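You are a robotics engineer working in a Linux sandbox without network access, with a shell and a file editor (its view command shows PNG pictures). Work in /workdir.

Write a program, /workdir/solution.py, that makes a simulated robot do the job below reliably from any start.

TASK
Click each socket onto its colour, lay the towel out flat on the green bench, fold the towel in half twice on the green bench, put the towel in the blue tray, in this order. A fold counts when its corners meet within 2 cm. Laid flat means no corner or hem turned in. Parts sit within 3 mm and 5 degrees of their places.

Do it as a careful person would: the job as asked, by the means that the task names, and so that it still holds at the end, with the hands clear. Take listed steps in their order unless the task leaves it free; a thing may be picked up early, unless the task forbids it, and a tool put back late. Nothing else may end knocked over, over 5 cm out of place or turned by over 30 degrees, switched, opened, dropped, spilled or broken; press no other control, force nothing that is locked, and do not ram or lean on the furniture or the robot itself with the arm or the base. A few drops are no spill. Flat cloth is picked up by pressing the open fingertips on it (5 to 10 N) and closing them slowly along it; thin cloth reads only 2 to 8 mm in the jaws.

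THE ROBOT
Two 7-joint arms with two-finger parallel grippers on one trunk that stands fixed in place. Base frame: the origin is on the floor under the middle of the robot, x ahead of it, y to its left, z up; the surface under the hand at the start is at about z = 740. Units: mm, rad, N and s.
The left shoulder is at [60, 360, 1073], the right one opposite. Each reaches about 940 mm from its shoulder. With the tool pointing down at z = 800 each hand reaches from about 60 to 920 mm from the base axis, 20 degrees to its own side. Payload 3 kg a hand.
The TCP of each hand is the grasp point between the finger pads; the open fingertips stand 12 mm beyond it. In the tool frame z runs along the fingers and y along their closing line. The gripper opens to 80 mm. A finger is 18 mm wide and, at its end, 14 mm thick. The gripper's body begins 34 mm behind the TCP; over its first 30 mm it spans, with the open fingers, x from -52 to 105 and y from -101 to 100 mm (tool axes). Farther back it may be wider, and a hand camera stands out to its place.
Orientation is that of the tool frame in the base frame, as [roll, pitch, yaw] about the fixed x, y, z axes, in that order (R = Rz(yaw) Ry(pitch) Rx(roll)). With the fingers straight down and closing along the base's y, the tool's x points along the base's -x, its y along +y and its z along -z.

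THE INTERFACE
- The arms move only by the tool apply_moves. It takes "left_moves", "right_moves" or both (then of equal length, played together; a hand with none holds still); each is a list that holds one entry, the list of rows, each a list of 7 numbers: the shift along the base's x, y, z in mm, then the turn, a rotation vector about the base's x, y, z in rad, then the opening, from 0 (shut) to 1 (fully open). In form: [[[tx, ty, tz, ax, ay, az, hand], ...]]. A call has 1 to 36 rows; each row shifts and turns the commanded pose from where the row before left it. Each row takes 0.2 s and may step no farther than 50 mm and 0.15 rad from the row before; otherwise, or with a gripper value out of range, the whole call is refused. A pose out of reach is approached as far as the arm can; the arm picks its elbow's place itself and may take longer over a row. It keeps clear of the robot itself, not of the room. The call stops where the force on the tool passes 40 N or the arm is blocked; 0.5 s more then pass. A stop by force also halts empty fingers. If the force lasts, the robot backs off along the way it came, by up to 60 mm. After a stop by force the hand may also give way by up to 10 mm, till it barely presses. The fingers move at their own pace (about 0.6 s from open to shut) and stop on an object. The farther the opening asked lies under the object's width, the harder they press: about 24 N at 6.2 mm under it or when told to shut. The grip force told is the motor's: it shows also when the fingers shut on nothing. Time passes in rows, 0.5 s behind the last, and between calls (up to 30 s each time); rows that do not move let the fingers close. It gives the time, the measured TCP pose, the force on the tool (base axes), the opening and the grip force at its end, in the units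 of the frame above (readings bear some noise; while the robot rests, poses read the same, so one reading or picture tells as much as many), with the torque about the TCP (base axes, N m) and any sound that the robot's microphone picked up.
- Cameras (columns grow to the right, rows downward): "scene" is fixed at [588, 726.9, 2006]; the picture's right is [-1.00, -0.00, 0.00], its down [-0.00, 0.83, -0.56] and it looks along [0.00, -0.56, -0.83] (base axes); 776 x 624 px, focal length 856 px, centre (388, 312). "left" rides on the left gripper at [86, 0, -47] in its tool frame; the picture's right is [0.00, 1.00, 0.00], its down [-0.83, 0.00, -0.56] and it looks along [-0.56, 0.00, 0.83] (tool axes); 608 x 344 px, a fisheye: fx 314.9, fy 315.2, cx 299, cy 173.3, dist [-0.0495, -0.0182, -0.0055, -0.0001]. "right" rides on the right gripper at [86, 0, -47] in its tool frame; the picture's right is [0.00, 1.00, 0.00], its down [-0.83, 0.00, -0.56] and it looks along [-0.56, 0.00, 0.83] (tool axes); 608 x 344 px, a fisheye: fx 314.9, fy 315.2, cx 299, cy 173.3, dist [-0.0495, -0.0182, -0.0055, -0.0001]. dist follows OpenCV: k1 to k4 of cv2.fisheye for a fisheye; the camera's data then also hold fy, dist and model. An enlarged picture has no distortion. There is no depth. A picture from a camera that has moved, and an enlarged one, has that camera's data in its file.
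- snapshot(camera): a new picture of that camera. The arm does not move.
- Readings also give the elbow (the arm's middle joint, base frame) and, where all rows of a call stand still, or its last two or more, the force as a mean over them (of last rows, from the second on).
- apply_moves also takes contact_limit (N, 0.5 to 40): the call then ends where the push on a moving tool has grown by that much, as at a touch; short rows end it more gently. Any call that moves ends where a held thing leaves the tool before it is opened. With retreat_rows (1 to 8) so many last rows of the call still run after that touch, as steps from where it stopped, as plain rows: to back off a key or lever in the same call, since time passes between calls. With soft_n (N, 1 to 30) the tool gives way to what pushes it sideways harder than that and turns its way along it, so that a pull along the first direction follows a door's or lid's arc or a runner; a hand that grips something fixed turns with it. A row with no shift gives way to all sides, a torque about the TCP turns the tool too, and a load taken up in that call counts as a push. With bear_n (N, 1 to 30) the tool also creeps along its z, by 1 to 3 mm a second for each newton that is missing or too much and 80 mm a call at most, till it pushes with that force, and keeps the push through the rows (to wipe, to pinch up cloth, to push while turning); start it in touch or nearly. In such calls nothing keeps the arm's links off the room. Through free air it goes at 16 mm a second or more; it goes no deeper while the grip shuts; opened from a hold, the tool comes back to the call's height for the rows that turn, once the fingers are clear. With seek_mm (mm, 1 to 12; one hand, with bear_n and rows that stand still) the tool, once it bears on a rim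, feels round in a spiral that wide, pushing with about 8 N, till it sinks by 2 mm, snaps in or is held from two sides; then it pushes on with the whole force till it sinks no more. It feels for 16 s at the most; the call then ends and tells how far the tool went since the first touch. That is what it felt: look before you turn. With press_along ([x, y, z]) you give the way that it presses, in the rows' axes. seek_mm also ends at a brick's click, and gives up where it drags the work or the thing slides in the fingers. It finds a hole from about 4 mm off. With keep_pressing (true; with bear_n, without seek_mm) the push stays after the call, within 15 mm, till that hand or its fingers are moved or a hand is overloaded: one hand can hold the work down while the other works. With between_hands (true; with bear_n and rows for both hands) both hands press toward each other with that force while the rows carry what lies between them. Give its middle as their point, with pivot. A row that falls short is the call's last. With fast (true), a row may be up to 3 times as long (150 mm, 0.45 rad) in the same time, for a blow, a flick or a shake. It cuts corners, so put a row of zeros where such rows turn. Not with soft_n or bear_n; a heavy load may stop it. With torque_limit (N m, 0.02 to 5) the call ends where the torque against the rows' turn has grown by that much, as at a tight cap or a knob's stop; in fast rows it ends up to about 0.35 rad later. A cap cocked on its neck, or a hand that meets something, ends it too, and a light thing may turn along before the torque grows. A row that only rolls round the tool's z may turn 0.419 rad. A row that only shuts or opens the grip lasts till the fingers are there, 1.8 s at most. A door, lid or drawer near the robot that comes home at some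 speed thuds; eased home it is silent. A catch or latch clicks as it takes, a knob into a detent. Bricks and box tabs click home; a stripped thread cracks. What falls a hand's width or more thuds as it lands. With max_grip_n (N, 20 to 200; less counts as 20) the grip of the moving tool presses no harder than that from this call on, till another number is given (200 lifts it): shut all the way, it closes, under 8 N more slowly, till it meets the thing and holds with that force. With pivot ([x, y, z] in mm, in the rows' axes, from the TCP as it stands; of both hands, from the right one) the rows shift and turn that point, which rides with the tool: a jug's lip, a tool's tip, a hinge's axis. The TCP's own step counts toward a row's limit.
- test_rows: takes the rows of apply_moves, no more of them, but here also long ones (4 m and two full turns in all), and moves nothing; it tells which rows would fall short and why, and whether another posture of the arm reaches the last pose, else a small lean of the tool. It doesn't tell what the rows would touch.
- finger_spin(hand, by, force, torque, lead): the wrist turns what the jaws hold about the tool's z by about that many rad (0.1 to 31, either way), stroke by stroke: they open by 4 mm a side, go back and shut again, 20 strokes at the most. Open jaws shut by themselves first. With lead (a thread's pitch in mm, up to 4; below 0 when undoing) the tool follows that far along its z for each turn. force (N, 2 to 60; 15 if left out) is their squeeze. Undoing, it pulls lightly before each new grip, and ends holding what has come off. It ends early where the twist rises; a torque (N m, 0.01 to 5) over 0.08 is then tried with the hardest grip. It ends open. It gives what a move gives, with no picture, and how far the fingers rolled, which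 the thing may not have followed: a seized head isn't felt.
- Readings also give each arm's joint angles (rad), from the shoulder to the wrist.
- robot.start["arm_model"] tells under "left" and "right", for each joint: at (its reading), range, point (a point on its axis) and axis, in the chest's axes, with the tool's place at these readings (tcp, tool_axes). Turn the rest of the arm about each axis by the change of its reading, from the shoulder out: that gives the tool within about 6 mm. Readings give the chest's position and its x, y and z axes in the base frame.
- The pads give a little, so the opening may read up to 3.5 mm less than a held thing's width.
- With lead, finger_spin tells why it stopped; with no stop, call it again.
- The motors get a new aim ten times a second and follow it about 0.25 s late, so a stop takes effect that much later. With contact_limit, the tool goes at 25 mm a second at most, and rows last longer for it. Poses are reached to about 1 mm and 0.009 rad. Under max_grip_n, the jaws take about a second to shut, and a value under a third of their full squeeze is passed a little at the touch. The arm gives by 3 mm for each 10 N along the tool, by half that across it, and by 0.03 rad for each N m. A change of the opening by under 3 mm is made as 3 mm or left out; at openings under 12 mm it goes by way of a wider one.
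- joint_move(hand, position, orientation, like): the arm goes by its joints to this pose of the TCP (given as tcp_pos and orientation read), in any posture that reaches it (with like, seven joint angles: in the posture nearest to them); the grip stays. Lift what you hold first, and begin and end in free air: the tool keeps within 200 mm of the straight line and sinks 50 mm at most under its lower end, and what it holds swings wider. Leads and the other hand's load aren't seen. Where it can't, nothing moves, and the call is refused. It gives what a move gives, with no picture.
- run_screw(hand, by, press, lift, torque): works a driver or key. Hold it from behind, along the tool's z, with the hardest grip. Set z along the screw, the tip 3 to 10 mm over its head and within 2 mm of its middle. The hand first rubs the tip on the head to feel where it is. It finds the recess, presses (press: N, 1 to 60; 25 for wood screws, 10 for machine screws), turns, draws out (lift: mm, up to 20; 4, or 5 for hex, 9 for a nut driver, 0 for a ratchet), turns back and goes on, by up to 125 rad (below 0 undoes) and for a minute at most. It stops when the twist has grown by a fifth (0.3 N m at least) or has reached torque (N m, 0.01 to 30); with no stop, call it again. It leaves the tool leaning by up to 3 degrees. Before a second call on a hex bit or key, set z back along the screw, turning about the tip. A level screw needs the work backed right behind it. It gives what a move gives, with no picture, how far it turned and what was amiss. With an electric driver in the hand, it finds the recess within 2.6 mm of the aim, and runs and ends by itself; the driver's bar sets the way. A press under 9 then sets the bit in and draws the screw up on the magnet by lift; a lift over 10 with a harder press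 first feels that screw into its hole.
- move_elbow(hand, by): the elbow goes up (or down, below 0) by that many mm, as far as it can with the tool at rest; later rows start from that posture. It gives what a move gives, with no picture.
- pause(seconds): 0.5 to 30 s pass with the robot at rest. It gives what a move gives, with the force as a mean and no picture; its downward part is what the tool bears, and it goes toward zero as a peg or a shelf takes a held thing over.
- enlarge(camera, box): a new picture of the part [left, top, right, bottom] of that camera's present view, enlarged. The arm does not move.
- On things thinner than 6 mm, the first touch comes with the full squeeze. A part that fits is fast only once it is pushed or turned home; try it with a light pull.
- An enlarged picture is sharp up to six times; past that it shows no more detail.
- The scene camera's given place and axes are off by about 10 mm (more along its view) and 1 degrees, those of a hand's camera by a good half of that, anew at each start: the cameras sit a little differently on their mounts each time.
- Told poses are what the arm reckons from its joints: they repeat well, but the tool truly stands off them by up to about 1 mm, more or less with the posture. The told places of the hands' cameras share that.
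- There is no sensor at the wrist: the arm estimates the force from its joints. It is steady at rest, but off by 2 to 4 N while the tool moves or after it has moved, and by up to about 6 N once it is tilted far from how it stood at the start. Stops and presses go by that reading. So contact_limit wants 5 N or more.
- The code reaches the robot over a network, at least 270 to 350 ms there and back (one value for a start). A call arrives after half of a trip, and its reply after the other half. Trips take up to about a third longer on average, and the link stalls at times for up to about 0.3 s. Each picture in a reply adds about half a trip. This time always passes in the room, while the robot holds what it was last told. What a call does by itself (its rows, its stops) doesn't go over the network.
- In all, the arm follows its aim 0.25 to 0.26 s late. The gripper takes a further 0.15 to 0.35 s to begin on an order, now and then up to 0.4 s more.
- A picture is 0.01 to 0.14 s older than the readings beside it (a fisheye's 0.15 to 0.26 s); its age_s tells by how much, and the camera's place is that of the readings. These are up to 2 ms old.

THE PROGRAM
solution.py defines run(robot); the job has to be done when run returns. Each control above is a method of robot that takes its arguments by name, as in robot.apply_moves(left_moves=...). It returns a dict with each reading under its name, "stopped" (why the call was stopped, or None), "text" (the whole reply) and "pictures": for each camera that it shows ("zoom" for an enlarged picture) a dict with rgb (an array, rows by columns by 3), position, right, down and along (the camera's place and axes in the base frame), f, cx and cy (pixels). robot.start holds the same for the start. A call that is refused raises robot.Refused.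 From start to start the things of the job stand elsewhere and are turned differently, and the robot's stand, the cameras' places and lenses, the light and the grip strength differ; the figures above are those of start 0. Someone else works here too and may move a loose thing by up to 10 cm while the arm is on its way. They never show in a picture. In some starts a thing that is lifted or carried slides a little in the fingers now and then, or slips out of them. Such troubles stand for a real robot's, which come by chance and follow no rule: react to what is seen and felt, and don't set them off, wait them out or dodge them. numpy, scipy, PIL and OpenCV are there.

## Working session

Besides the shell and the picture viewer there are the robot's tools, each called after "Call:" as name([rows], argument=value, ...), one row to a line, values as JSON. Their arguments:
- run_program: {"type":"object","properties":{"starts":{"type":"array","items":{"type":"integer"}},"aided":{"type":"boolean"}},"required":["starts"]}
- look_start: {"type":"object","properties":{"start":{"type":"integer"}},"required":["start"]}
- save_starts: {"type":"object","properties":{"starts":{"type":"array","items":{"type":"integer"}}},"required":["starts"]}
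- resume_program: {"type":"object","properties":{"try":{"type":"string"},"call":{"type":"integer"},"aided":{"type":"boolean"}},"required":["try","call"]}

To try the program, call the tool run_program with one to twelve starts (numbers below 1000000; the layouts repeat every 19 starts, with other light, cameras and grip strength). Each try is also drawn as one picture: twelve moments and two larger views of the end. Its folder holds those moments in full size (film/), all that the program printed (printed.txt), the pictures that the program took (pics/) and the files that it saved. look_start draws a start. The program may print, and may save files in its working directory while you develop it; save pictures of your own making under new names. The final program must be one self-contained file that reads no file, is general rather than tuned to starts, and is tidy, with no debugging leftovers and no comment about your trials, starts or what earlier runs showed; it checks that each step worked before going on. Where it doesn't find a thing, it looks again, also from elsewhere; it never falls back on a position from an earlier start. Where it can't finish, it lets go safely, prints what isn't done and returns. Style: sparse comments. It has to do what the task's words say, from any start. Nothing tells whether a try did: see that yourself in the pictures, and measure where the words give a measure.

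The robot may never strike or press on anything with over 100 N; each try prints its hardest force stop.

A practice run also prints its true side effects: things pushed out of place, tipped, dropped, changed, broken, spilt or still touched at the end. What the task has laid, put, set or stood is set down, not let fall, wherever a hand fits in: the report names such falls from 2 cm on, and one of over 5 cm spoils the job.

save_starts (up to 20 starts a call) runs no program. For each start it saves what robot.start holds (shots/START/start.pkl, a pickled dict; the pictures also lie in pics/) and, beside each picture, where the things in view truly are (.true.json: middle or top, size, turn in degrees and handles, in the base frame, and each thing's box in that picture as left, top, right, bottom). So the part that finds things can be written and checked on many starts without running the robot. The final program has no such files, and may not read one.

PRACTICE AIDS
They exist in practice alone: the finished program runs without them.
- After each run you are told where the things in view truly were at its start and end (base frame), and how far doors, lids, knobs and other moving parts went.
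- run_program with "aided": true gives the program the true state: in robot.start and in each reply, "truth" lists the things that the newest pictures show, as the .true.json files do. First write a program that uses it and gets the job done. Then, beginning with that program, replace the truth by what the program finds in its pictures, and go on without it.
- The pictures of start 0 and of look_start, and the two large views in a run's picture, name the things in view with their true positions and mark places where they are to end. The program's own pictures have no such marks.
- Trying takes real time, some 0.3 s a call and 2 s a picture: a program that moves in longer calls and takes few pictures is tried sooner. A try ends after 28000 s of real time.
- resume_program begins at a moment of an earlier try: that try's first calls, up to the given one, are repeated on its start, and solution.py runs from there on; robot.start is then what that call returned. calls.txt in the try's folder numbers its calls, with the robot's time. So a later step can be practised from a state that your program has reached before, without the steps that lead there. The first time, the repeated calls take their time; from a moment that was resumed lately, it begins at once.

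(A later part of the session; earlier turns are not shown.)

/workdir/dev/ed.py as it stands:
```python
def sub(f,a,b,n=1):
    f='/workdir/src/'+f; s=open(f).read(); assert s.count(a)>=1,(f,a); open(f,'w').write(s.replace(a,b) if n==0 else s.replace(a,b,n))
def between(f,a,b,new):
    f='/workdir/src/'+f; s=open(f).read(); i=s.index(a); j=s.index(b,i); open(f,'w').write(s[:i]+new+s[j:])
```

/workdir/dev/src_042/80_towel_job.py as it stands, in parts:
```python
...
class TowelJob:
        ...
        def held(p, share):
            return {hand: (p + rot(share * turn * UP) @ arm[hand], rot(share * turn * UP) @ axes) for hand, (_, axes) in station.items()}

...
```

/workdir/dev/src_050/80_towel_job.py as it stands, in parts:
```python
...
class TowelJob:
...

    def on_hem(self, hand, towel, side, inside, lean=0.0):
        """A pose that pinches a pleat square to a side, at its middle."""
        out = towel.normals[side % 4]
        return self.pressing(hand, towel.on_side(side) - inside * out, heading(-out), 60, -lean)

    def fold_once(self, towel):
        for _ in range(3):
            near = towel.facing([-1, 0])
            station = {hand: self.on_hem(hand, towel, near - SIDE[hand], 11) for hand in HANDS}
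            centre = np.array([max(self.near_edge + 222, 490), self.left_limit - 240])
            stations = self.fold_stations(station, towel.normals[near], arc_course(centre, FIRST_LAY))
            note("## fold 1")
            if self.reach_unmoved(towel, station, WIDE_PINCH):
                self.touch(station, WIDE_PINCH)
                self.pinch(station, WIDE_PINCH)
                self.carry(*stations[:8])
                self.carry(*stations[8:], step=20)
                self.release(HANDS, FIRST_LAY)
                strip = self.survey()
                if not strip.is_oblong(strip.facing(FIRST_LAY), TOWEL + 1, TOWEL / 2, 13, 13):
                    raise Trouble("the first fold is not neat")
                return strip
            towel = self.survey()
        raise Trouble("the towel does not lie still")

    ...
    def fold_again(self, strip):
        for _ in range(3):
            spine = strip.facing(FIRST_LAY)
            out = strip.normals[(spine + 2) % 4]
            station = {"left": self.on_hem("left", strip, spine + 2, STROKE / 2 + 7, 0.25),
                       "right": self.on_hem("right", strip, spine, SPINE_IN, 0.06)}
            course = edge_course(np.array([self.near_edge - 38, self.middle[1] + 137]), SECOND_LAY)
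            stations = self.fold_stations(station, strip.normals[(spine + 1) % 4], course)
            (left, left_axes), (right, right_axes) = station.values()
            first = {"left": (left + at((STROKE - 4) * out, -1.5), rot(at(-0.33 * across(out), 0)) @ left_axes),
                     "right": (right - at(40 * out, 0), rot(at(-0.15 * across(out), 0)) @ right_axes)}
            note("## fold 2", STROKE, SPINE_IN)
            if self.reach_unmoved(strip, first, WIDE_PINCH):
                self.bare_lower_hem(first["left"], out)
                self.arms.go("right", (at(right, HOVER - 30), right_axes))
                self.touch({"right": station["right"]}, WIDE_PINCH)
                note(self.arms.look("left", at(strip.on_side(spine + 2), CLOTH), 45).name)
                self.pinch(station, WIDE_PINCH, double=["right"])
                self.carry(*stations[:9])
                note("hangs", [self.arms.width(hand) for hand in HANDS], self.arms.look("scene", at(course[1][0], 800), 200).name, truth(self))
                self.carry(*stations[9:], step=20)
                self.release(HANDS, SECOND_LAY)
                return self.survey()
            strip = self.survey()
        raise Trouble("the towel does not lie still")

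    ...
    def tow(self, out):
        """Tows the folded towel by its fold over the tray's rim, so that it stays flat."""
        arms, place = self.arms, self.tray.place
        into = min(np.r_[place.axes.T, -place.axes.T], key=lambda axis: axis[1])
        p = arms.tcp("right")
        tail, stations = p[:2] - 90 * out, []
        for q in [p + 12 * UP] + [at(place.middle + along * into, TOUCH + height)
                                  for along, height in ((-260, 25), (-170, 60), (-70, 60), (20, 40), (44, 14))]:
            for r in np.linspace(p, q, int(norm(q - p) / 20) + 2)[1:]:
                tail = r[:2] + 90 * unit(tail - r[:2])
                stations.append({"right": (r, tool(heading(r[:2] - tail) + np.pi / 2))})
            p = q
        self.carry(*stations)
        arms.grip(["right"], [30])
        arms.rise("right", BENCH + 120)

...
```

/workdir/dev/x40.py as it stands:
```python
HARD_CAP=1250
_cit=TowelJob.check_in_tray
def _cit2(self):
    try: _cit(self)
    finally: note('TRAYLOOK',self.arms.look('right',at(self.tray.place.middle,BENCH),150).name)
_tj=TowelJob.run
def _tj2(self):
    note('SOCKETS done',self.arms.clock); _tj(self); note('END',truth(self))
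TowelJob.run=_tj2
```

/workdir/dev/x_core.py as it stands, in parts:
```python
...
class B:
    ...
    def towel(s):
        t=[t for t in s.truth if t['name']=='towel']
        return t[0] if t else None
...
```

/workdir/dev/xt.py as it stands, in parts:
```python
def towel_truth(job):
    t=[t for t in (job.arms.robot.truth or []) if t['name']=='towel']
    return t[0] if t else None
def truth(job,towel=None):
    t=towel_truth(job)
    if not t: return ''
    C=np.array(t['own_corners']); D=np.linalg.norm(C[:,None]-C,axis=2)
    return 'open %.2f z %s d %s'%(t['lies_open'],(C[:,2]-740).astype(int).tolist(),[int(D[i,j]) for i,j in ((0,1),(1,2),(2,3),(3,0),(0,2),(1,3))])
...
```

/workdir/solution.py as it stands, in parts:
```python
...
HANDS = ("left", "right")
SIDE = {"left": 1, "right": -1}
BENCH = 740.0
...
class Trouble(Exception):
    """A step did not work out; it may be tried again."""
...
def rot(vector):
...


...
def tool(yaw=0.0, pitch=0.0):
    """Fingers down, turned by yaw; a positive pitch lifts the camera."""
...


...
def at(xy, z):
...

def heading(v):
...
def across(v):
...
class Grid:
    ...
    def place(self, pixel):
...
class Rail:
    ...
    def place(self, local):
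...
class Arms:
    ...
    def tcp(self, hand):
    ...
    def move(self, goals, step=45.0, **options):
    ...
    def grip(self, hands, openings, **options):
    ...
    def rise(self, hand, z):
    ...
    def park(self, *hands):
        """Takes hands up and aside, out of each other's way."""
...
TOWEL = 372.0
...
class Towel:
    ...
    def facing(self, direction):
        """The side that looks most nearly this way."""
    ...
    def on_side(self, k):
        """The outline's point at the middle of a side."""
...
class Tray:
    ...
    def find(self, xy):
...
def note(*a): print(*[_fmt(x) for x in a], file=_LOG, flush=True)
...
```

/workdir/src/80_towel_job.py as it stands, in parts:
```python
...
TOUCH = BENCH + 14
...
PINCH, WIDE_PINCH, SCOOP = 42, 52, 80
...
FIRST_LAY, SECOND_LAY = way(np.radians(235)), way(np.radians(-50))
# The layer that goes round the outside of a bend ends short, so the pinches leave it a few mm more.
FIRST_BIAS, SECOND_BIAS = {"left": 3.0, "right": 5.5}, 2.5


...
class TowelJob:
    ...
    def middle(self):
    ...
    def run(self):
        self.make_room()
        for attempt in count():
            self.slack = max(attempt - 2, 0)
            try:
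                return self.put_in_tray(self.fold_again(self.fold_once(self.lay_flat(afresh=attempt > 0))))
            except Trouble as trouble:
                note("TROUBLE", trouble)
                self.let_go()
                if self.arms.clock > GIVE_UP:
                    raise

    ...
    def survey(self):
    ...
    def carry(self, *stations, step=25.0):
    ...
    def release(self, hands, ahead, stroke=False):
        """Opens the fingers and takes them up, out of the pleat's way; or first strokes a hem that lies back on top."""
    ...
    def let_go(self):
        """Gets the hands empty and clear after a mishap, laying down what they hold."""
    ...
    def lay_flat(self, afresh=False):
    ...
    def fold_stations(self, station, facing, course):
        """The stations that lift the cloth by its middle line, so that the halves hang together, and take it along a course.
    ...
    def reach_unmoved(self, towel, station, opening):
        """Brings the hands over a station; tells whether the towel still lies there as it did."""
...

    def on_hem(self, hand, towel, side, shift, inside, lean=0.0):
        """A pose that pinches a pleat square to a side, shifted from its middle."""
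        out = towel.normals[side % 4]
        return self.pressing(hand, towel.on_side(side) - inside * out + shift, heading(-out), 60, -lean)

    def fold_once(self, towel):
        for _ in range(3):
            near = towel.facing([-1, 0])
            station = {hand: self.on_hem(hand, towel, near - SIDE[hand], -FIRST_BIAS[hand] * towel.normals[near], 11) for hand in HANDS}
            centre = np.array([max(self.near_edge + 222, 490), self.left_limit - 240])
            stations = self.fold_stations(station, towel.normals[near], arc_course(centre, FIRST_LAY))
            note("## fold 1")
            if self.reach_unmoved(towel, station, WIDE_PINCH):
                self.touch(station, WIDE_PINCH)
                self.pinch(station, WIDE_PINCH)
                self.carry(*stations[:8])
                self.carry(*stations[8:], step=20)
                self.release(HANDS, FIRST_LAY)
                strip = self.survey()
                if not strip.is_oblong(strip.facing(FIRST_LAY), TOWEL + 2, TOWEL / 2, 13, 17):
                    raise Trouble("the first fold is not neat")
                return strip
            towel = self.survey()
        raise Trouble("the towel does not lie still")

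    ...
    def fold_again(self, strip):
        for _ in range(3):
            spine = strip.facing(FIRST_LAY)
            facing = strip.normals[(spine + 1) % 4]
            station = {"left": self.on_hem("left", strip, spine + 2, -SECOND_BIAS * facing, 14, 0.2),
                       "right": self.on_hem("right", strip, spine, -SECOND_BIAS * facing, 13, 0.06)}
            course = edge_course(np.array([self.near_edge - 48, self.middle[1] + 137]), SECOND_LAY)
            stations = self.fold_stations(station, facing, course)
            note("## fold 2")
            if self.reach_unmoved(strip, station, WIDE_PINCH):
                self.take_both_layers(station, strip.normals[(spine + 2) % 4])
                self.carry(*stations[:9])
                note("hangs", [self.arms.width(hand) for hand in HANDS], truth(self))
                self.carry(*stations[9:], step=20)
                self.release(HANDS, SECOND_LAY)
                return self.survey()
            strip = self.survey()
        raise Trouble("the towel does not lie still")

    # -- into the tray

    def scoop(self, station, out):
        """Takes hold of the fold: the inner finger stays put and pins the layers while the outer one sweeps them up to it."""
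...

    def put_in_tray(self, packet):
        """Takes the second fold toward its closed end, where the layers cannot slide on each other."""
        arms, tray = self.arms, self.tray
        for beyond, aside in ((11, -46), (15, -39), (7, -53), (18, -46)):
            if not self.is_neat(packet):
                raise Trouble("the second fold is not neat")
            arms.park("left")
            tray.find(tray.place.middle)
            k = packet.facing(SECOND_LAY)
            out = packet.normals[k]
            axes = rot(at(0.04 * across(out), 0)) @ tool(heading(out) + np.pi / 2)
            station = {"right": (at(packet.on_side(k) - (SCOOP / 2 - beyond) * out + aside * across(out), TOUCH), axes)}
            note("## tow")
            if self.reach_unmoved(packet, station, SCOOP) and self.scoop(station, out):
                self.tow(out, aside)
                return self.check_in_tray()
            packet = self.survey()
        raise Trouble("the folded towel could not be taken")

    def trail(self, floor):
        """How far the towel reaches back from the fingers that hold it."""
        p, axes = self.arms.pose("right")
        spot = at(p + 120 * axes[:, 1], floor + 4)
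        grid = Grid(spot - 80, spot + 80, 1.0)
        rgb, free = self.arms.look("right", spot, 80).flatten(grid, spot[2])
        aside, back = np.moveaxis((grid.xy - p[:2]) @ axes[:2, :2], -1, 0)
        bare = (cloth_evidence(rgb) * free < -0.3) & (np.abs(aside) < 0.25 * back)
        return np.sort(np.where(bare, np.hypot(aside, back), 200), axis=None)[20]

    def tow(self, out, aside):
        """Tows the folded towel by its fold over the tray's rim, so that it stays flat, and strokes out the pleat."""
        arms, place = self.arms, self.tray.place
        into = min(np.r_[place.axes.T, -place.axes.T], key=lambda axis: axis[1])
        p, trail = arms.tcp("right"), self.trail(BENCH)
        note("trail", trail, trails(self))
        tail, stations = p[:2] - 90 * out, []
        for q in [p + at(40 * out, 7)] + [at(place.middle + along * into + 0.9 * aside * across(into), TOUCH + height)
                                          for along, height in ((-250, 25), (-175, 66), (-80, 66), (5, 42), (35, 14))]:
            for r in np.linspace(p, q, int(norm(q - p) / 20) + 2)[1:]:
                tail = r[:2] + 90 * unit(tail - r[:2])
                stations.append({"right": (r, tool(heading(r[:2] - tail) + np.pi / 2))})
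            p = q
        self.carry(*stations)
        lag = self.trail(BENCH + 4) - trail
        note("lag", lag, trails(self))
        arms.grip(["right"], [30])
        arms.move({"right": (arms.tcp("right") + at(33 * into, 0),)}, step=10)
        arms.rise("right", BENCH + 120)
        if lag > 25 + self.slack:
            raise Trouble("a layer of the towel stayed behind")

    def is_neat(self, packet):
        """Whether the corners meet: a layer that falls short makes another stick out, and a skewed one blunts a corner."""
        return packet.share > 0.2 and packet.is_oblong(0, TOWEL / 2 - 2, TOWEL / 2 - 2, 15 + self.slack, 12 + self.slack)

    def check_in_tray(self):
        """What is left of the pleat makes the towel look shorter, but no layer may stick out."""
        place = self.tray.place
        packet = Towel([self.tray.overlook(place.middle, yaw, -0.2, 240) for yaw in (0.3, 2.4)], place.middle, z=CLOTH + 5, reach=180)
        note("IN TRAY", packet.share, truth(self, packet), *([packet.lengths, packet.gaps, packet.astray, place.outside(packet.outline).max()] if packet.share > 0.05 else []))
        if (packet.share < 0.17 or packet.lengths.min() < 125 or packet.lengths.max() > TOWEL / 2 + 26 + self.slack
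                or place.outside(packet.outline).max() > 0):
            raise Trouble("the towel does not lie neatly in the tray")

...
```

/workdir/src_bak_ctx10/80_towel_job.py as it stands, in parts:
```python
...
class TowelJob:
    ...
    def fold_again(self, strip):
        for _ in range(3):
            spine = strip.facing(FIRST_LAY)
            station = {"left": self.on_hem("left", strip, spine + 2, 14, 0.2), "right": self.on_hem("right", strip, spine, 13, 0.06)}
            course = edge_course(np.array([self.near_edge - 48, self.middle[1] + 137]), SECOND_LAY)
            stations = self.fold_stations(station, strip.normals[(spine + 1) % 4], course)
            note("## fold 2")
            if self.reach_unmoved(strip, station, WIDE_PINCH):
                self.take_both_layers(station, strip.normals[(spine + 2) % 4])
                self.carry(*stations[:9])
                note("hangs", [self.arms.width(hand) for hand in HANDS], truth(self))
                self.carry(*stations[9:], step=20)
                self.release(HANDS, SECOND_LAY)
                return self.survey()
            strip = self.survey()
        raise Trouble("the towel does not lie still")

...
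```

```bash
cd /workdir; cat > /tmp/e3.py <<'E'
exec(open('/workdir/dev/ed.py').read())
f='80_towel_job.py'
sub(f,'''# The layer that goes round the outside of a bend ends short, so the pinches leave it a few mm more.
FIRST_BIAS, SECOND_BIAS = {"left": 3.0, "right": 5.5}, 2.5
''','')
sub(f,'''    def on_hem(self, hand, towel, side, shift, inside, lean=0.0):
        """A pose that pinches a pleat square to a side, shifted from its middle."""''','''    def on_hem(self, hand, towel, side, inside, lean=0.0):
        """A pose that pinches a pleat square to a side, at its middle."""''')
sub(f,'- inside * out + shift, heading(-out)','- inside * out, heading(-out)')
sub(f,'near - SIDE[hand], -FIRST_BIAS[hand] * towel.normals[near], 11)','near - SIDE[hand], 11)')
sub(f,'''            station = {"left": self.on_hem("left", strip, spine + 2, -SECOND_BIAS * facing, 14, 0.2),
                       "right": self.on_hem("right", strip, spine, -SECOND_BIAS * facing, 13, 0.06)}
''','''            station = {"left": self.on_hem("left", strip, spine + 2, 14, 0.2), "right": self.on_hem("right", strip, spine, 13, 0.06)}
''')
sub(f,'''            facing = strip.normals[(spine + 1) % 4]
''','')
sub(f,'self.fold_stations(station, facing, course)\n            note("## fold 2")','self.fold_stations(station, strip.normals[(spine + 1) % 4], course)\n            note("## fold 2")')
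sub(f,'''                self.carry(*stations[9:], step=20)
                self.release(HANDS, SECOND_LAY)
                return self.survey()
''','''                try:
                    self.carry(*stations[9:], step=20)
                    self.release(HANDS, SECOND_LAY)
                except Trouble:
                    self.let_go()
                return self.survey()
''')
between(f,'    def put_in_tray(self, packet):','    def trail(','''    def take_fold(self, packet, shortest):
        """Takes the second fold toward its closed end, where the layers cannot slide on each other.

        Gives the way out of the fold and how far from its middle it is held.
        """
        arms, tray = self.arms, self.tray
        for beyond, aside in ((11, -46), (15, -39), (7, -53), (18, -46)):
            if not self.is_neat(packet, shortest):
                raise Trouble("the second fold is not neat")
            arms.park("left")
            tray.find(tray.place.middle)
            k = packet.facing(SECOND_LAY)
            out = packet.normals[k]
            axes = rot(at(0.04 * across(out), 0)) @ tool(heading(out) + np.pi / 2)
            station = {"right": (at(packet.on_side(k) - (SCOOP / 2 - beyond) * out + aside * across(out), TOUCH), axes)}
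            note("## tow")
            if self.reach_unmoved(packet, station, SCOOP) and self.scoop(station, out):
                return out, aside
            packet = self.survey()
        raise Trouble("the folded towel could not be taken")

    def snug(self, packet):
        """Draws the folded towel a little way by its fold, which pulls the slack out of the bottom layer."""
        out, _ = self.take_fold(packet, TOWEL / 2 - 17)
        p = self.arms.tcp("right")
        self.carry(*({"right": (p + at(along * out, height), tool(heading(out) + np.pi / 2))} for along, height in ((30, 7), (50, 10))))
        self.stroke_out(out)
        return self.survey()

    def stroke_out(self, ahead):
        """Lets go of the fold and strokes out the pleat."""
        self.arms.grip(["right"], [30])
        self.arms.move({"right": (self.arms.tcp("right") + at(33 * ahead, 0),)}, step=10)
        self.arms.rise("right", BENCH + 120)

    def put_in_tray(self, packet):
        self.tow(*self.take_fold(packet, 135))
        self.check_in_tray()

''')
sub(f,'''        arms.grip(["right"], [30])
        arms.move({"right": (arms.tcp("right") + at(33 * into, 0),)}, step=10)
        arms.rise("right", BENCH + 120)
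        if lag''','''        self.stroke_out(into)
        if lag''')
sub(f,'so that it stays flat, and strokes out the pleat."""','so that it stays flat."""')
between(f,'    def is_neat(self, packet):','    def check_in_tray','''    def is_neat(self, packet, shortest):
        """Whether the corners meet: a layer that falls short makes another stick out, and a skewed one blunts a corner."""
        if packet.share < 0.19:
            return False
        blunt = max(packet.gaps.max(), packet.astray.max()) - 0.4 * (TOWEL / 2 - 17 - shortest)
        return max(packet.lengths.max() - TOWEL / 2 - 13, shortest - packet.lengths.min(), blunt - 12) < self.slack

''')
sub(f,'self.put_in_tray(self.fold_again(self.fold_once(self.lay_flat(afresh=attempt > 0))))','self.put_in_tray(self.snug(self.fold_again(self.fold_once(self.lay_flat(afresh=attempt > 0)))))')
E
python3 /tmp/e3.py; cat dev/xt.py dev/x40.py > dev/t.py; dev/build.sh dev/t.py; python3 -m pyflakes solution.py 2>&1 | head
```

```text
2221 solution.py
python3.13: No module named pyflakes
```

```bash
cd /workdir; grep -H 'real time' runs/099_*/log.txt | sed 's/runs.099_start//' | tr '\n' ' '; python3 - <<'E'
import ast,builtins
src=open('solution.py').read(); t=ast.parse(src)
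names=set(dir(builtins))
for n in ast.walk(t):
    if isinstance(n,(ast.FunctionDef,ast.ClassDef)): names.add(n.name)
    if isinstance(n,ast.Name) and isinstance(n.ctx,ast.Store): names.add(n.id)
    if isinstance(n,ast.arg): names.add(n.arg)
    if isinstance(n,(ast.Import,ast.ImportFrom)):
        for a in n.names: names.add((a.asname or a.name).split('.')[0])
    if isinstance(n,ast.ExceptHandler) and n.name: names.add(n.name)
print({n.id for n in ast.walk(t) if isinstance(n,ast.Name) and n.id not in names})
E
sed -n '/def handle/,/def confirm/p' src/60_socket_job.py; sed -n '/def fold_again/,/into the tray/p' src/80_towel_job.py
```

```text
477/log.txt:real time 1719.49 481/log.txt:real time 1037.42 482/log.txt:real time 1376.98 483/log.txt:real time 968.41 485/log.txt:real time 1119.16 486/log.txt:real time 1022.94 488/log.txt:real time 874.63 489/log.txt:real time 1234.68 490/log.txt:real time 1206.95 492/log.txt:real time 1007.28 494/log.txt:real time 836.31 497/log.txt:real time 1800.29 set()
    def handle(self, socket):
        p, axes, to_stand = self.choose_grasp(socket)
        arms, hand = self.arms, self.hand
        note("##", COLOURS[socket.colour], p, lean_and_yaw(hand, p, axes), hand, to_stand)
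        span = socket.span(axes[:, 1])
        opening = span + 10
        arms.go(hand, *self.approach(p, axes, opening + 20))
        seen = self.confirm(socket)
        axes = rot(turn_between(socket.axis, seen.axis)) @ axes
        p = p + seen.middle - socket.middle
        arms.go(hand, (p - 28 * axes[:, 2], axes, opening + 4), step=20)
        if arms.move({hand: [(p - 20 * axes[:, 2], None, opening), (p,)]}, step=5, contact_limit=9):
            raise Trouble("the fingers met something")
        arms.grip([hand], [0] * 3)
        if abs(arms.width(hand) - span + 0.5) > 3:
            raise Trouble("the socket is not in the fingers")
        del self.loose[socket.colour]
        p, axes = arms.pose(hand)
        axis = unit(seen.axis @ axes * ([0, 1, 0] if span == LENGTH else [1, 0, 1]))
        held = Socket(socket.colour, (seen.middle - p) @ axes * [1, 0, 1] - LENGTH / 2 * axis, axis)
        arms.go(hand, (p + 12 * UP,), (at(p, CARRY + 10),), step=30)
        if held.axis[2] < -0.97 and hand == self.main_hand:
            self.click_on(held)
        else:
            self.set_down(held, to_stand)

    def confirm(self, socket):
    def fold_again(self, strip):
        for _ in range(3):
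            spine = strip.facing(FIRST_LAY)
            station = {"left": self.on_hem("left", strip, spine + 2, 14, 0.2), "right": self.on_hem("right", strip, spine, 13, 0.06)}
            course = edge_course(np.array([self.near_edge - 48, self.middle[1] + 137]), SECOND_LAY)
            stations = self.fold_stations(station, strip.normals[(spine + 1) % 4], course)
            note("## fold 2")
            if self.reach_unmoved(strip, station, WIDE_PINCH):
                self.take_both_layers(station, strip.normals[(spine + 2) % 4])
                self.carry(*stations[:9])
                note("hangs", [self.arms.width(hand) for hand in HANDS], truth(self))
                try:
                    self.carry(*stations[9:], step=20)
                    self.release(HANDS, SECOND_LAY)
                except Trouble:
                    self.let_go()
                return self.survey()
            strip = self.survey()
        raise Trouble("the towel does not lie still")

    # -- into the tray
```

Call:
run_program(starts=[513,514,515,516,517,518,520,522,525,526,529,531], aided=true)

```text
start 513: the program ran to its end; ended at 1194 s after 551 calls; force stops 1, the hardest at 40 N; side effects: towel tray was pushed out of place; picture: runs/100_start513/film.png
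truly, at the start (base frame, mm): socket rail middle [511.0, 109.0, 763.0], turned 93.0 degrees; banded socket middle [442.0, 174.0, 768.0], turned 19.0 degrees; banded socket middle [523.0, 249.0, 768.0], turned -172.0 degrees; banded socket middle [349.0, 233.0, 768.0], turned 80.0 degrees; banded socket middle [554.0, 168.0, 768.0], turned 155.0 degrees; banded socket middle [617.0, 246.0, 768.0], turned 58.0 degrees; banded socket middle [310.0, 221.0, 768.0], turned -10.0 degrees; banded socket middle [373.0, 178.0, 768.0], turned -160.0 degrees; banded socket middle [299.0, 295.0, 754.0], turned -175.0 degrees; towel middle [445.0, -216.0, 759.0], its own corners [[482.0, -239.0, 741.0], [529.0, -127.0, 743.0], [366.0, -178.0, 741.0], [393.0, -355.0, 748.0]], 29% lying open; green bench top [670.0, -160.0, 740.0], turned -90.0 degrees; towel tray top [487.0, -468.0, 744.0], turned -84.0 degrees; socket board middle [467.0, 175.0, 746.0], turned -90.0 degrees; blue tray middle [487.0, -468.0, 755.0], turned -84.0 degrees
truly, at the end (base frame, mm): socket rail middle [512.0, 109.0, 763.0], turned 93.0 degrees; banded socket middle [655.0, 115.0, 782.0], turned 38.0 degrees; banded socket middle [619.0, 114.0, 783.0], turned -155.0 degrees; banded socket middle [582.0, 112.0, 782.0], turned 100.0 degrees; banded socket middle [544.0, 110.0, 783.0], turned -160.0 degrees; banded socket middle [504.0, 108.0, 782.0], turned 78.0 degrees; banded socket middle [462.0, 106.0, 782.0], turned 10.0 degrees; banded socket middle [418.0, 104.0, 782.0], turned -140.0 degrees; banded socket middle [371.0, 102.0, 782.0], turned 138.0 degrees; towel middle [453.0, -232.0, 748.0], its own corners [[551.0, -163.0, 748.0], [552.0, -159.0, 746.0], [563.0, -163.0, 745.0], [555.0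, -164.0, 749.0]], 26% lying open; green bench top [670.0, -160.0, 740.0], turned -90.0 degrees; towel tray top [469.0, -226.0, 744.0], turned -120.0 degrees

start 514: the program ran to its end; ended at 1065 s after 543 calls; force stops 0; side effects: none; picture: runs/100_start514/film.png
truly, at the start (base frame, mm): socket rail middle [508.0, 73.0, 763.0], turned 87.0 degrees; banded socket middle [380.0, 153.0, 768.0], turned -46.0 degrees; banded socket middle [473.0, 164.0, 768.0], turned 34.0 degrees; banded socket middle [287.0, 255.0, 749.0], turned 16.0 degrees; banded socket middle [486.0, 235.0, 768.0], turned -100.0 degrees; banded socket middle [599.0, 256.0, 768.0], turned 48.0 degrees; banded socket middle [328.0, 136.0, 768.0], turned -19.0 degrees; banded socket middle [560.0, 173.0, 768.0], turned 158.0 degrees; banded socket middle [427.0, 160.0, 768.0], turned -8.0 degrees; towel middle [481.0, -207.0, 759.0], its own corners [[507.0, -233.0, 741.0], [554.0, -121.0, 746.0], [446.0, -127.0, 741.0], [407.0, -338.0, 754.0]], 30% lying open; green bench top [670.0, -160.0, 740.0], turned -90.0 degrees; towel tray top [443.0, -479.0, 744.0], turned -102.0 degrees; socket board middle [461.0, 155.0, 746.0], turned -82.0 degrees
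truly, at the end (base frame, mm): socket rail middle [501.0, 71.0, 763.0], turned 86.0 degrees; banded socket middle [643.0, 61.0, 783.0], turned -29.0 degrees; banded socket middle [607.0, 63.0, 782.0], turned 48.0 degrees; banded socket middle [570.0, 67.0, 783.0], turned 26.0 degrees; banded socket middle [533.0, 69.0, 782.0], turned -87.0 degrees; banded socket middle [493.0, 72.0, 782.0], turned 62.0 degrees; banded socket middle [451.0, 75.0, 782.0], turned -6.0 degrees; banded socket middle [407.0, 78.0, 782.0], turned 131.0 degrees; banded socket middle [360.0, 82.0, 782.0], turned 12.0 degrees; towel middle [425.0, -497.0, 750.0], its own corners [[512.0, -405.0, 745.0], [510.0, -408.0, 752.0], [507.0, -404.0, 749.0], [507.0, -405.0, 747.0]], 24% lying open; green bench top [670.0, -160.0, 740.0], turned -90.0 degrees; towel tray top [442.0, -480.0, 744.0], turned -102.0 degrees; blue tray middle [442.0, -480.0, 755.0], turned -102.0 degrees

start 515: the program ran to its end; ended at 774 s after 390 calls; force stops 0; side effects: none; picture: runs/100_start515/film.png
truly, at the start (base frame, mm): socket rail middle [572.0, 67.0, 762.0], turned -97.0 degrees; banded socket middle [508.0, 159.0, 768.0], turned -169.0 degrees; banded socket middle [552.0, 249.0, 768.0], turned 40.0 degrees; banded socket middle [368.0, 245.0, 768.0], turned -154.0 degrees; banded socket middle [513.0, 227.0, 768.0], turned 58.0 degrees; banded socket middle [471.0, 163.0, 768.0], turned -65.0 degrees; banded socket middle [306.0, 188.0, 768.0], turned -114.0 degrees; banded socket middle [423.0, 287.0, 753.0], turned -1.0 degrees; banded socket middle [363.0, 138.0, 768.0], turned 154.0 degrees; towel middle [466.0, -168.0, 760.0], its own corners [[490.0,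 -194.0, 741.0], [544.0, -95.0, 750.0], [424.0, -86.0, 741.0], [405.0, -312.0, 769.0]], 28% lying open; green bench top [670.0, -160.0, 740.0], turned -90.0 degrees; towel tray top [447.0, -415.0, 744.0], turned -91.0 degrees; socket board middle [469.0, 167.0, 746.0], turned -91.0 degrees; blue tray middle [447.0, -415.0, 755.0], turned -91.0 degrees
truly, at the end (base frame, mm): socket rail middle [573.0, 62.0, 761.0], turned -95.0 degrees; banded socket middle [430.0, 69.0, 781.0], turned -159.0 degrees; banded socket middle [466.0, 66.0, 780.0], turned 51.0 degrees; banded socket middle [503.0, 63.0, 780.0], turned -144.0 degrees; banded socket middle [541.0, 60.0, 779.0], turned 69.0 degrees; banded socket middle [581.0, 57.0, 778.0], turned -52.0 degrees; banded socket middle [623.0, 53.0, 778.0], turned -102.0 degrees; banded socket middle [666.0, 50.0, 777.0], turned 47.0 degrees; banded socket middle [713.0, 46.0, 776.0], turned 165.0 degrees; towel middle [436.0, -438.0, 751.0], its own corners [[502.0, -336.0, 748.0], [500.0, -335.0, 752.0], [507.0, -337.0, 745.0], [503.0, -337.0, 747.0]], 23% lying open; green bench top [670.0, -160.0, 740.0], turned -90.0 degrees; towel tray top [448.0, -417.0, 744.0], turned -90.0 degrees; blue tray middle [448.0, -417.0, 755.0], turned -90.0 degrees

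start 516: the program ran to its end; ended at 928 s after 447 calls; force stops 0; side effects: none; picture: runs/100_start516/film.png
truly, at the start (base frame, mm): socket rail middle [465.0, 112.0, 763.0], turned -90.0 degrees; banded socket middle [504.0, 254.0, 768.0], turned 75.0 degrees; banded socket middle [570.0, 194.0, 768.0], turned 88.0 degrees; banded socket middle [275.0, 211.0, 749.0], turned 67.0 degrees; banded socket middle [442.0, 228.0, 768.0], turned -1.0 degrees; banded socket middle [480.0, 220.0, 768.0], turned -88.0 degrees; banded socket middle [409.0, 185.0, 768.0], turned -11.0 degrees; banded socket middle [311.0, 254.0, 768.0], turned -117.0 degrees; banded socket middle [373.0, 244.0, 768.0], turned 21.0 degrees; towel middle [434.0, -137.0, 765.0], its own corners [[455.0, -172.0, 741.0], [519.0, -80.0, 745.0], [405.0, -52.0, 741.0], [366.0, -241.0, 741.0]], 21% lying open; green bench top [670.0, -160.0, 740.0], turned -90.0 degrees; towel tray top [505.0, -515.0, 744.0], turned -94.0 degrees; socket board middle [465.0, 170.0, 746.0], turned -90.0 degrees; blue tray middle [505.0, -515.0, 755.0], turned -94.0 degrees
truly, at the end (base frame, mm): socket rail middle [466.0, 112.0, 763.0], turned -90.0 degrees; banded socket middle [323.0, 112.0, 782.0], turned 92.0 degrees; banded socket middle [359.0, 112.0, 782.0], turned 105.0 degrees; banded socket middle [396.0, 112.0, 782.0], turned -179.0 degrees; banded socket middle [434.0, 112.0, 782.0], turned 16.0 degrees; banded socket middle [474.0, 112.0, 782.0], turned -88.0 degrees; banded socket middle [516.0, 112.0, 782.0], turned 6.0 degrees; banded socket middle [560.0, 112.0, 782.0], turned -102.0 degrees; banded socket middle [607.0, 112.0, 782.0], turned 37.0 degrees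; towel middle [496.0, -529.0, 750.0], its own corners [[569.0, -430.0, 748.0], [562.0, -426.0, 748.0], [562.0, -428.0, 746.0], [571.0, -427.0, 746.0]], 24% lying open; green bench top [670.0, -160.0, 740.0], turned -90.0 degrees; towel tray top [506.0, -513.0, 744.0], turned -94.0 degrees; blue tray middle [506.0, -513.0, 755.0], turned -94.0 degrees

start 517: the program ran to its end; ended at 782 s after 393 calls; force stops 0; side effects: none; picture: runs/100_start517/film.png
truly, at the start (base frame, mm): socket rail middle [570.0, 243.0, 763.0], turned -87.0 degrees; banded socket middle [532.0, 304.0, 768.0], turned 173.0 degrees; banded socket middle [628.0, 430.0, 748.0], turned 1.0 degrees; banded socket middle [425.0, 311.0, 768.0], turned -70.0 degrees; banded socket middle [447.0, 351.0, 768.0], turned -159.0 degrees; banded socket middle [721.0, 376.0, 768.0], turned -176.0 degrees; banded socket middle [406.0, 359.0, 768.0], turned -88.0 degrees; banded socket middle [606.0, 336.0, 768.0], turned -67.0 degrees; banded socket middle [547.0, 383.0, 768.0], turned 80.0 degrees; towel middle [607.0, -27.0, 760.0], its own corners [[644.0, -54.0, 741.0], [656.0, 58.0, 755.0], [557.0, 35.0, 741.0], [592.0, -167.0, 741.0]], 25% lying open; green bench top [770.0, -10.0, 740.0], turned -90.0 degrees; towel tray top [612.0, -366.0, 744.0], turned -97.0 degrees; socket board middle [566.0, 301.0, 746.0], turned -87.0 degrees
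truly, at the end (base frame, mm): socket rail middle [571.0, 243.0, 763.0], turned -87.0 degrees; banded socket middle [428.0, 235.0, 782.0], turned -162.0 degrees; banded socket middle [464.0, 237.0, 782.0], turned 120.0 degrees; banded socket middle [501.0, 239.0, 782.0], turned -51.0 degrees; banded socket middle [539.0, 241.0, 782.0], turned -140.0 degrees; banded socket middle [579.0, 243.0, 782.0], turned -159.0 degrees; banded socket middle [620.0, 246.0, 782.0], turned -70.0 degrees; banded socket middle [664.0, 248.0, 782.0], turned -48.0 degrees; banded socket middle [711.0, 250.0, 782.0], turned 97.0 degrees; towel middle [592.0, -366.0, 753.0], its own corners [[661.0, -269.0, 748.0], [666.0, -279.0, 753.0], [675.0, -270.0, 745.0], [669.0, -269.0, 747.0]], 22% lying open; green bench top [770.0, -10.0, 740.0], turned -90.0 degrees; towel tray top [616.0, -364.0, 744.0], turned -97.0 degrees; blue tray middle [616.0, -364.0, 755.0], turned -97.0 degrees; socket board middle [567.0, 301.0, 746.0], turned -87.0 degrees

start 518: the program ran to its end; ended at 1003 s after 476 calls; force stops 0; side effects: none; picture: runs/100_start518/film.png
truly, at the start (base frame, mm): socket rail middle [563.0, 154.0, 763.0], turned -88.0 degrees; banded socket middle [596.0, 278.0, 768.0], turned 176.0 degrees; banded socket middle [690.0, 291.0, 768.0], turned -16.0 degrees; banded socket middle [503.0, 270.0, 768.0], turned 81.0 degrees; banded socket middle [467.0, 295.0, 768.0], turned 74.0 degrees; banded socket middle [700.0, 237.0, 768.0], turned -88.0 degrees; banded socket middle [634.0, 303.0, 768.0], turned 150.0 degrees; banded socket middle [543.0, 342.0, 753.0], turned 11.0 degrees; banded socket middle [407.0, 219.0, 768.0], turned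 136.0 degrees; towel middle [517.0, -169.0, 763.0], its own corners [[542.0, -186.0, 741.0], [588.0, -84.0, 743.0], [474.0, -122.0, 741.0], [471.0, -293.0, 741.0]], 22% lying open; green bench top [770.0, -110.0, 740.0], turned -90.0 degrees; towel tray top [606.0, -496.0, 744.0], turned -111.0 degrees; socket board middle [561.0, 212.0, 746.0], turned -88.0 degrees
truly, at the end (base frame, mm): socket rail middle [564.0, 152.0, 763.0], turned -88.0 degrees; banded socket middle [421.0, 146.0, 782.0], turned -159.0 degrees; banded socket middle [457.0, 148.0, 782.0], turned 3.0 degrees; banded socket middle [494.0, 149.0, 782.0], turned 101.0 degrees; banded socket middle [532.0, 151.0, 782.0], turned 93.0 degrees; banded socket middle [572.0, 152.0, 782.0], turned -71.0 degrees; banded socket middle [614.0, 154.0, 782.0], turned 167.0 degrees; banded socket middle [658.0, 156.0, 782.0], turned 94.0 degrees; banded socket middle [705.0, 158.0, 782.0], turned 155.0 degrees; towel middle [593.0, -501.0, 750.0], its own corners [[686.0, -414.0, 746.0], [694.0, -417.0, 745.0], [678.0, -420.0, 756.0], [675.0, -417.0, 754.0]], 25% lying open; green bench top [770.0, -110.0, 740.0], turned -90.0 degrees; towel tray top [606.0, -497.0, 744.0], turned -111.0 degrees; blue tray middle [606.0, -497.0, 755.0], turned -111.0 degrees

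start 520: the program ran to its end; ended at 723 s after 376 calls; force stops 0; side effects: none; picture: runs/100_start520/film.png
truly, at the start (base frame, mm): socket rail middle [557.0, 156.0, 763.0], turned -97.0 degrees; banded socket middle [556.0, 210.0, 768.0], turned 107.0 degrees; banded socket middle [682.0, 209.0, 768.0], turned -20.0 degrees; banded socket middle [636.0, 276.0, 768.0], turned 40.0 degrees; banded socket middle [676.0, 288.0, 768.0], turned -67.0 degrees; banded socket middle [722.0, 249.0, 768.0], turned -139.0 degrees; banded socket middle [627.0, 209.0, 768.0], turned -10.0 degrees; banded socket middle [399.0, 252.0, 768.0], turned -150.0 degrees; banded socket middle [548.0, 289.0, 768.0], turned 127.0 degrees; towel middle [534.0, -50.0, 761.0], its own corners [[547.0, -87.0, 741.0], [635.0, -7.0, 742.0], [557.0, 22.0, 741.0], [451.0, -161.0, 743.0]], 21% lying open; green bench top [770.0, -110.0, 740.0], turned -90.0 degrees; towel tray top [578.0, -475.0, 744.0], turned -117.0 degrees; socket board middle [564.0, 214.0, 746.0], turned -97.0 degrees; blue tray middle [578.0, -475.0, 755.0], turned -117.0 degrees
truly, at the end (base frame, mm): socket rail middle [558.0, 155.0, 763.0], turned -98.0 degrees; banded socket middle [417.0, 174.0, 782.0], turned 158.0 degrees; banded socket middle [452.0, 170.0, 782.0], turned -14.0 degrees; banded socket middle [489.0, 165.0, 782.0], turned 49.0 degrees; banded socket middle [527.0, 159.0, 782.0], turned -59.0 degrees; banded socket middle [566.0, 154.0, 782.0], turned -130.0 degrees; banded socket middle [608.0, 148.0, 782.0], turned 1.0 degrees; banded socket middle [652.0, 143.0, 782.0], turned -141.0 degrees; banded socket middle [698.0, 136.0, 782.0], turned 136.0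 degrees; towel middle [562.0, -484.0, 752.0], its own corners [[667.0, -426.0, 746.0], [667.0, -422.0, 747.0], [667.0, -424.0, 760.0], [669.0, -430.0, 745.0]], 23% lying open; green bench top [770.0, -110.0, 740.0], turned -90.0 degrees; towel tray top [579.0, -473.0, 744.0], turned -116.0 degrees; blue tray middle [579.0, -473.0, 755.0], turned -116.0 degrees

start 522: the program ran to its end; ended at 936 s after 472 calls; force stops 0; side effects: none; picture: runs/100_start522/film.png
truly, at the start (base frame, mm): socket rail middle [515.0, 162.0, 763.0], turned -90.0 degrees; banded socket middle [601.0, 255.0, 768.0], turned -66.0 degrees; banded socket middle [554.0, 277.0, 768.0], turned -36.0 degrees; banded socket middle [400.0, 320.0, 756.0], turned -65.0 degrees; banded socket middle [564.0, 229.0, 768.0], turned 78.0 degrees; banded socket middle [351.0, 224.0, 768.0], turned -71.0 degrees; banded socket middle [345.0, 343.0, 752.0], turned 11.0 degrees; banded socket middle [349.0, 269.0, 768.0], turned -40.0 degrees; banded socket middle [439.0, 229.0, 768.0], turned 147.0 degrees; towel middle [526.0, -78.0, 761.0], its own corners [[551.0, -105.0, 741.0], [603.0, -2.0, 745.0], [491.0, -9.0, 741.0], [490.0, -202.0, 741.0]], 22% lying open; green bench top [720.0, -110.0, 740.0], turned -90.0 degrees; towel tray top [498.0, -428.0, 744.0], turned -95.0 degrees; socket board middle [515.0, 220.0, 746.0], turned -90.0 degrees
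truly, at the end (base frame, mm): socket rail middle [516.0, 162.0, 763.0], turned -90.0 degrees; banded socket middle [373.0, 162.0, 782.0], turned -49.0 degrees; banded socket middle [409.0, 162.0, 782.0], turned -19.0 degrees; banded socket middle [446.0, 162.0, 782.0], turned -152.0 degrees; banded socket middle [484.0, 162.0, 782.0], turned 94.0 degrees; banded socket middle [524.0, 162.0, 782.0], turned -54.0 degrees; banded socket middle [566.0, 162.0, 782.0], turned 92.0 degrees; banded socket middle [610.0, 162.0, 782.0], turned -7.0 degrees; banded socket middle [657.0, 162.0, 782.0], turned 164.0 degrees; towel middle [484.0, -441.0, 752.0], its own corners [[570.0, -354.0, 745.0], [566.0, -351.0, 750.0], [565.0, -353.0, 747.0], [563.0, -352.0, 746.0]], 22% lying open; green bench top [720.0, -110.0, 740.0], turned -90.0 degrees; towel tray top [493.0, -428.0, 744.0], turned -95.0 degrees; blue tray middle [493.0, -428.0, 755.0], turned -95.0 degrees

start 525: the program ran to its end; ended at 1042 s after 544 calls; force stops 0; side effects: none; picture: runs/100_start525/film.png
truly, at the start (base frame, mm): socket rail middle [565.0, 262.0, 763.0], turned -90.0 degrees; banded socket middle [462.0, 336.0, 768.0], turned 36.0 degrees; banded socket middle [661.0, 420.0, 756.0], turned 141.0 degrees; banded socket middle [523.0, 403.0, 768.0], turned -17.0 degrees; banded socket middle [564.0, 388.0, 768.0], turned 135.0 degrees; banded socket middle [674.0, 348.0, 768.0], turned -11.0 degrees; banded socket middle [501.0, 340.0, 768.0], turned 178.0 degrees; banded socket middle [592.0, 338.0, 768.0], turned 162.0 degrees; banded socket middle [474.0, 450.0, 754.0], turned 6.0 degrees; towel middle [560.0, 15.0, 761.0], its own corners [[579.0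, -23.0, 741.0], [658.0, 60.0, 743.0], [544.0, 85.0, 741.0], [452.0, -111.0, 741.0]], 29% lying open; green bench top [770.0, -10.0, 740.0], turned -90.0 degrees; towel tray top [566.0, -374.0, 744.0], turned -56.0 degrees; socket board middle [565.0, 320.0, 746.0], turned -90.0 degrees
truly, at the end (base frame, mm): socket rail middle [566.0, 261.0, 763.0], turned -90.0 degrees; banded socket middle [423.0, 261.0, 782.0], turned 56.0 degrees; banded socket middle [459.0, 261.0, 782.0], turned -101.0 degrees; banded socket middle [496.0, 261.0, 782.0], turned 0.0 degrees; banded socket middle [534.0, 261.0, 782.0], turned 152.0 degrees; banded socket middle [574.0, 261.0, 782.0], turned 6.0 degrees; banded socket middle [616.0, 261.0, 782.0], turned -165.0 degrees; banded socket middle [660.0, 261.0, 782.0], turned 179.0 degrees; banded socket middle [707.0, 261.0, 782.0], turned 164.0 degrees; towel middle [557.0, -382.0, 748.0], its own corners [[551.0, -253.0, 745.0], [549.0, -266.0, 752.0], [543.0, -257.0, 748.0], [545.0, -256.0, 747.0]], 26% lying open; green bench top [770.0, -10.0, 740.0], turned -90.0 degrees; towel tray top [563.0, -371.0, 744.0], turned -55.0 degrees; blue tray middle [563.0, -371.0, 755.0], turned -55.0 degrees; socket board middle [565.0, 320.0, 746.0], turned -90.0 degrees

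start 526: the program ran to its end; ended at 1053 s after 653 calls; force stops 0; side effects: none; picture: runs/100_start526/film.png
truly, at the start (base frame, mm): socket rail middle [567.0, 266.0, 763.0], turned -88.0 degrees; banded socket middle [473.0, 328.0, 768.0], turned -43.0 degrees; banded socket middle [581.0, 314.0, 768.0], turned -178.0 degrees; banded socket middle [732.0, 360.0, 768.0], turned -90.0 degrees; banded socket middle [666.0, 349.0, 768.0], turned 136.0 degrees; banded socket middle [592.0, 442.0, 750.0], turned -162.0 degrees; banded socket middle [548.0, 406.0, 768.0], turned 83.0 degrees; banded socket middle [673.0, 403.0, 768.0], turned -176.0 degrees; banded socket middle [487.0, 453.0, 754.0], turned -169.0 degrees; towel middle [610.0, -14.0, 761.0], its own corners [[638.0, -51.0, 741.0], [716.0, 42.0, 744.0], [564.0, 52.0, 741.0], [540.0, -132.0, 741.0]], 26% lying open; green bench top [770.0, -10.0, 740.0], turned -90.0 degrees; towel tray top [568.0, -329.0, 744.0], turned -104.0 degrees; socket board middle [565.0, 324.0, 746.0], turned -88.0 degrees; blue tray middle [568.0, -329.0, 755.0], turned -104.0 degrees
truly, at the end (base frame, mm): socket rail middle [568.0, 266.0, 763.0], turned -88.0 degrees; banded socket middle [506.0, 382.0, 760.0], turned 28.0 degrees; banded socket middle [461.0, 262.0, 782.0], turned -107.0 degrees; banded socket middle [498.0, 263.0, 782.0], turned -71.0 degrees; banded socket middle [536.0, 265.0, 782.0], turned 155.0 degrees; banded socket middle [576.0, 266.0, 782.0], turned 35.0 degrees; banded socket middle [618.0, 268.0, 782.0], turned 102.0 degrees; banded socket middle [662.0, 269.0, 782.0], turned -157.0 degrees; banded socket middle [709.0, 271.0, 782.0], turned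 -82.0 degrees; towel middle [610.0, -14.0, 761.0], its own corners [[638.0, -51.0, 741.0], [716.0, 42.0, 744.0], [564.0, 52.0, 741.0], [540.0, -132.0, 741.0]], 26% lying open; green bench top [770.0, -10.0, 740.0], turned -90.0 degrees; towel tray top [568.0, -329.0, 744.0], turned -104.0 degrees; blue tray middle [568.0, -329.0, 755.0], turned -104.0 degrees; socket board middle [565.0, 324.0, 746.0], turned -88.0 degrees
Not done: the sockets (sockets not clicked on: pink) and the towel.

start 529: the program ran to its end; ended at 700 s after 364 calls; force stops 0; side effects: none; picture: runs/100_start529/film.png
truly, at the start (base frame, mm): socket rail middle [451.0, 213.0, 763.0], turned -96.0 degrees; banded socket middle [380.0, 306.0, 768.0], turned -164.0 degrees; banded socket middle [608.0, 268.0, 768.0], turned -11.0 degrees; banded socket middle [325.0, 352.0, 768.0], turned -96.0 degrees; banded socket middle [609.0, 310.0, 768.0], turned 142.0 degrees; banded socket middle [543.0, 289.0, 768.0], turned 20.0 degrees; banded socket middle [323.0, 314.0, 768.0], turned 6.0 degrees; banded socket middle [421.0, 290.0, 768.0], turned -106.0 degrees; banded socket middle [517.0, 354.0, 768.0], turned -153.0 degrees; towel middle [513.0, -98.0, 762.0], its own corners [[547.0, -104.0, 741.0], [577.0, 9.0, 744.0], [474.0, -20.0, 741.0], [498.0, -249.0, 741.0]], 26% lying open; green bench top [670.0, -60.0, 740.0], turned -90.0 degrees; towel tray top [472.0, -396.0, 744.0], turned -115.0 degrees; socket board middle [457.0, 270.0, 746.0], turned -96.0 degrees
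truly, at the end (base frame, mm): socket rail middle [452.0, 213.0, 763.0], turned -96.0 degrees; banded socket middle [310.0, 228.0, 782.0], turned -154.0 degrees; banded socket middle [345.0, 224.0, 782.0], turned 2.0 degrees; banded socket middle [382.0, 220.0, 782.0], turned -85.0 degrees; banded socket middle [420.0, 216.0, 782.0], turned 171.0 degrees; banded socket middle [460.0, 212.0, 782.0], turned 30.0 degrees; banded socket middle [502.0, 208.0, 782.0], turned 43.0 degrees; banded socket middle [545.0, 204.0, 782.0], turned -95.0 degrees; banded socket middle [592.0, 199.0, 782.0], turned -142.0 degrees; towel middle [457.0, -403.0, 751.0], its own corners [[558.0, -336.0, 747.0], [559.0, -336.0, 754.0], [562.0, -342.0, 745.0], [558.0, -336.0, 745.0]], 23% lying open; green bench top [670.0, -60.0, 740.0], turned -90.0 degrees; towel tray top [474.0, -395.0, 744.0], turned -115.0 degrees; blue tray middle [474.0, -395.0, 755.0], turned -115.0 degrees; socket board middle [457.0, 270.0, 746.0], turned -96.0 degrees

start 531: the program ran to its end; ended at 794 s after 418 calls; force stops 0; side effects: none; picture: runs/100_start531/film.png
truly, at the start (base frame, mm): socket rail middle [465.0, 112.0, 763.0], turned -90.0 degrees; banded socket middle [562.0, 190.0, 768.0], turned 138.0 degrees; banded socket middle [630.0, 241.0, 768.0], turned 126.0 degrees; banded socket middle [315.0, 293.0, 749.0], turned -174.0 degrees; banded socket middle [342.0, 187.0, 768.0], turned 13.0 degrees; banded socket middle [517.0, 233.0, 768.0], turned -4.0 degrees; banded socket middle [390.0, 168.0, 768.0], turned -128.0 degrees; banded socket middle [486.0, 181.0, 768.0], turned 46.0 degrees; banded socket middle [428.0, 246.0, 768.0], turned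 -94.0 degrees; towel middle [517.0, -145.0, 762.0], its own corners [[541.0, -165.0, 741.0], [615.0, -61.0, 741.0], [519.0, -64.0, 742.0], [458.0, -274.0, 747.0]], 24% lying open; green bench top [670.0, -160.0, 740.0], turned -90.0 degrees; towel tray top [496.0, -483.0, 744.0], turned -63.0 degrees; socket board middle [465.0, 170.0, 746.0], turned -90.0 degrees; blue tray middle [496.0, -483.0, 755.0], turned -63.0 degrees
truly, at the end (base frame, mm): socket rail middle [466.0, 111.0, 763.0], turned -90.0 degrees; banded socket middle [323.0, 111.0, 782.0], turned 158.0 degrees; banded socket middle [359.0, 111.0, 782.0], turned 143.0 degrees; banded socket middle [396.0, 111.0, 782.0], turned -37.0 degrees; banded socket middle [434.0, 111.0, 782.0], turned 30.0 degrees; banded socket middle [474.0, 111.0, 782.0], turned 13.0 degrees; banded socket middle [516.0, 111.0, 782.0], turned -72.0 degrees; banded socket middle [560.0, 112.0, 782.0], turned 63.0 degrees; banded socket middle [607.0, 112.0, 782.0], turned -76.0 degrees; towel middle [495.0, -507.0, 749.0], its own corners [[510.0, -384.0, 745.0], [510.0, -382.0, 750.0], [510.0, -386.0, 748.0], [512.0, -385.0, 747.0]], 25% lying open; green bench top [670.0, -160.0, 740.0], turned -90.0 degrees; towel tray top [497.0, -483.0, 744.0], turned -63.0 degrees; blue tray middle [497.0, -483.0, 755.0], turned -63.0 degrees
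```

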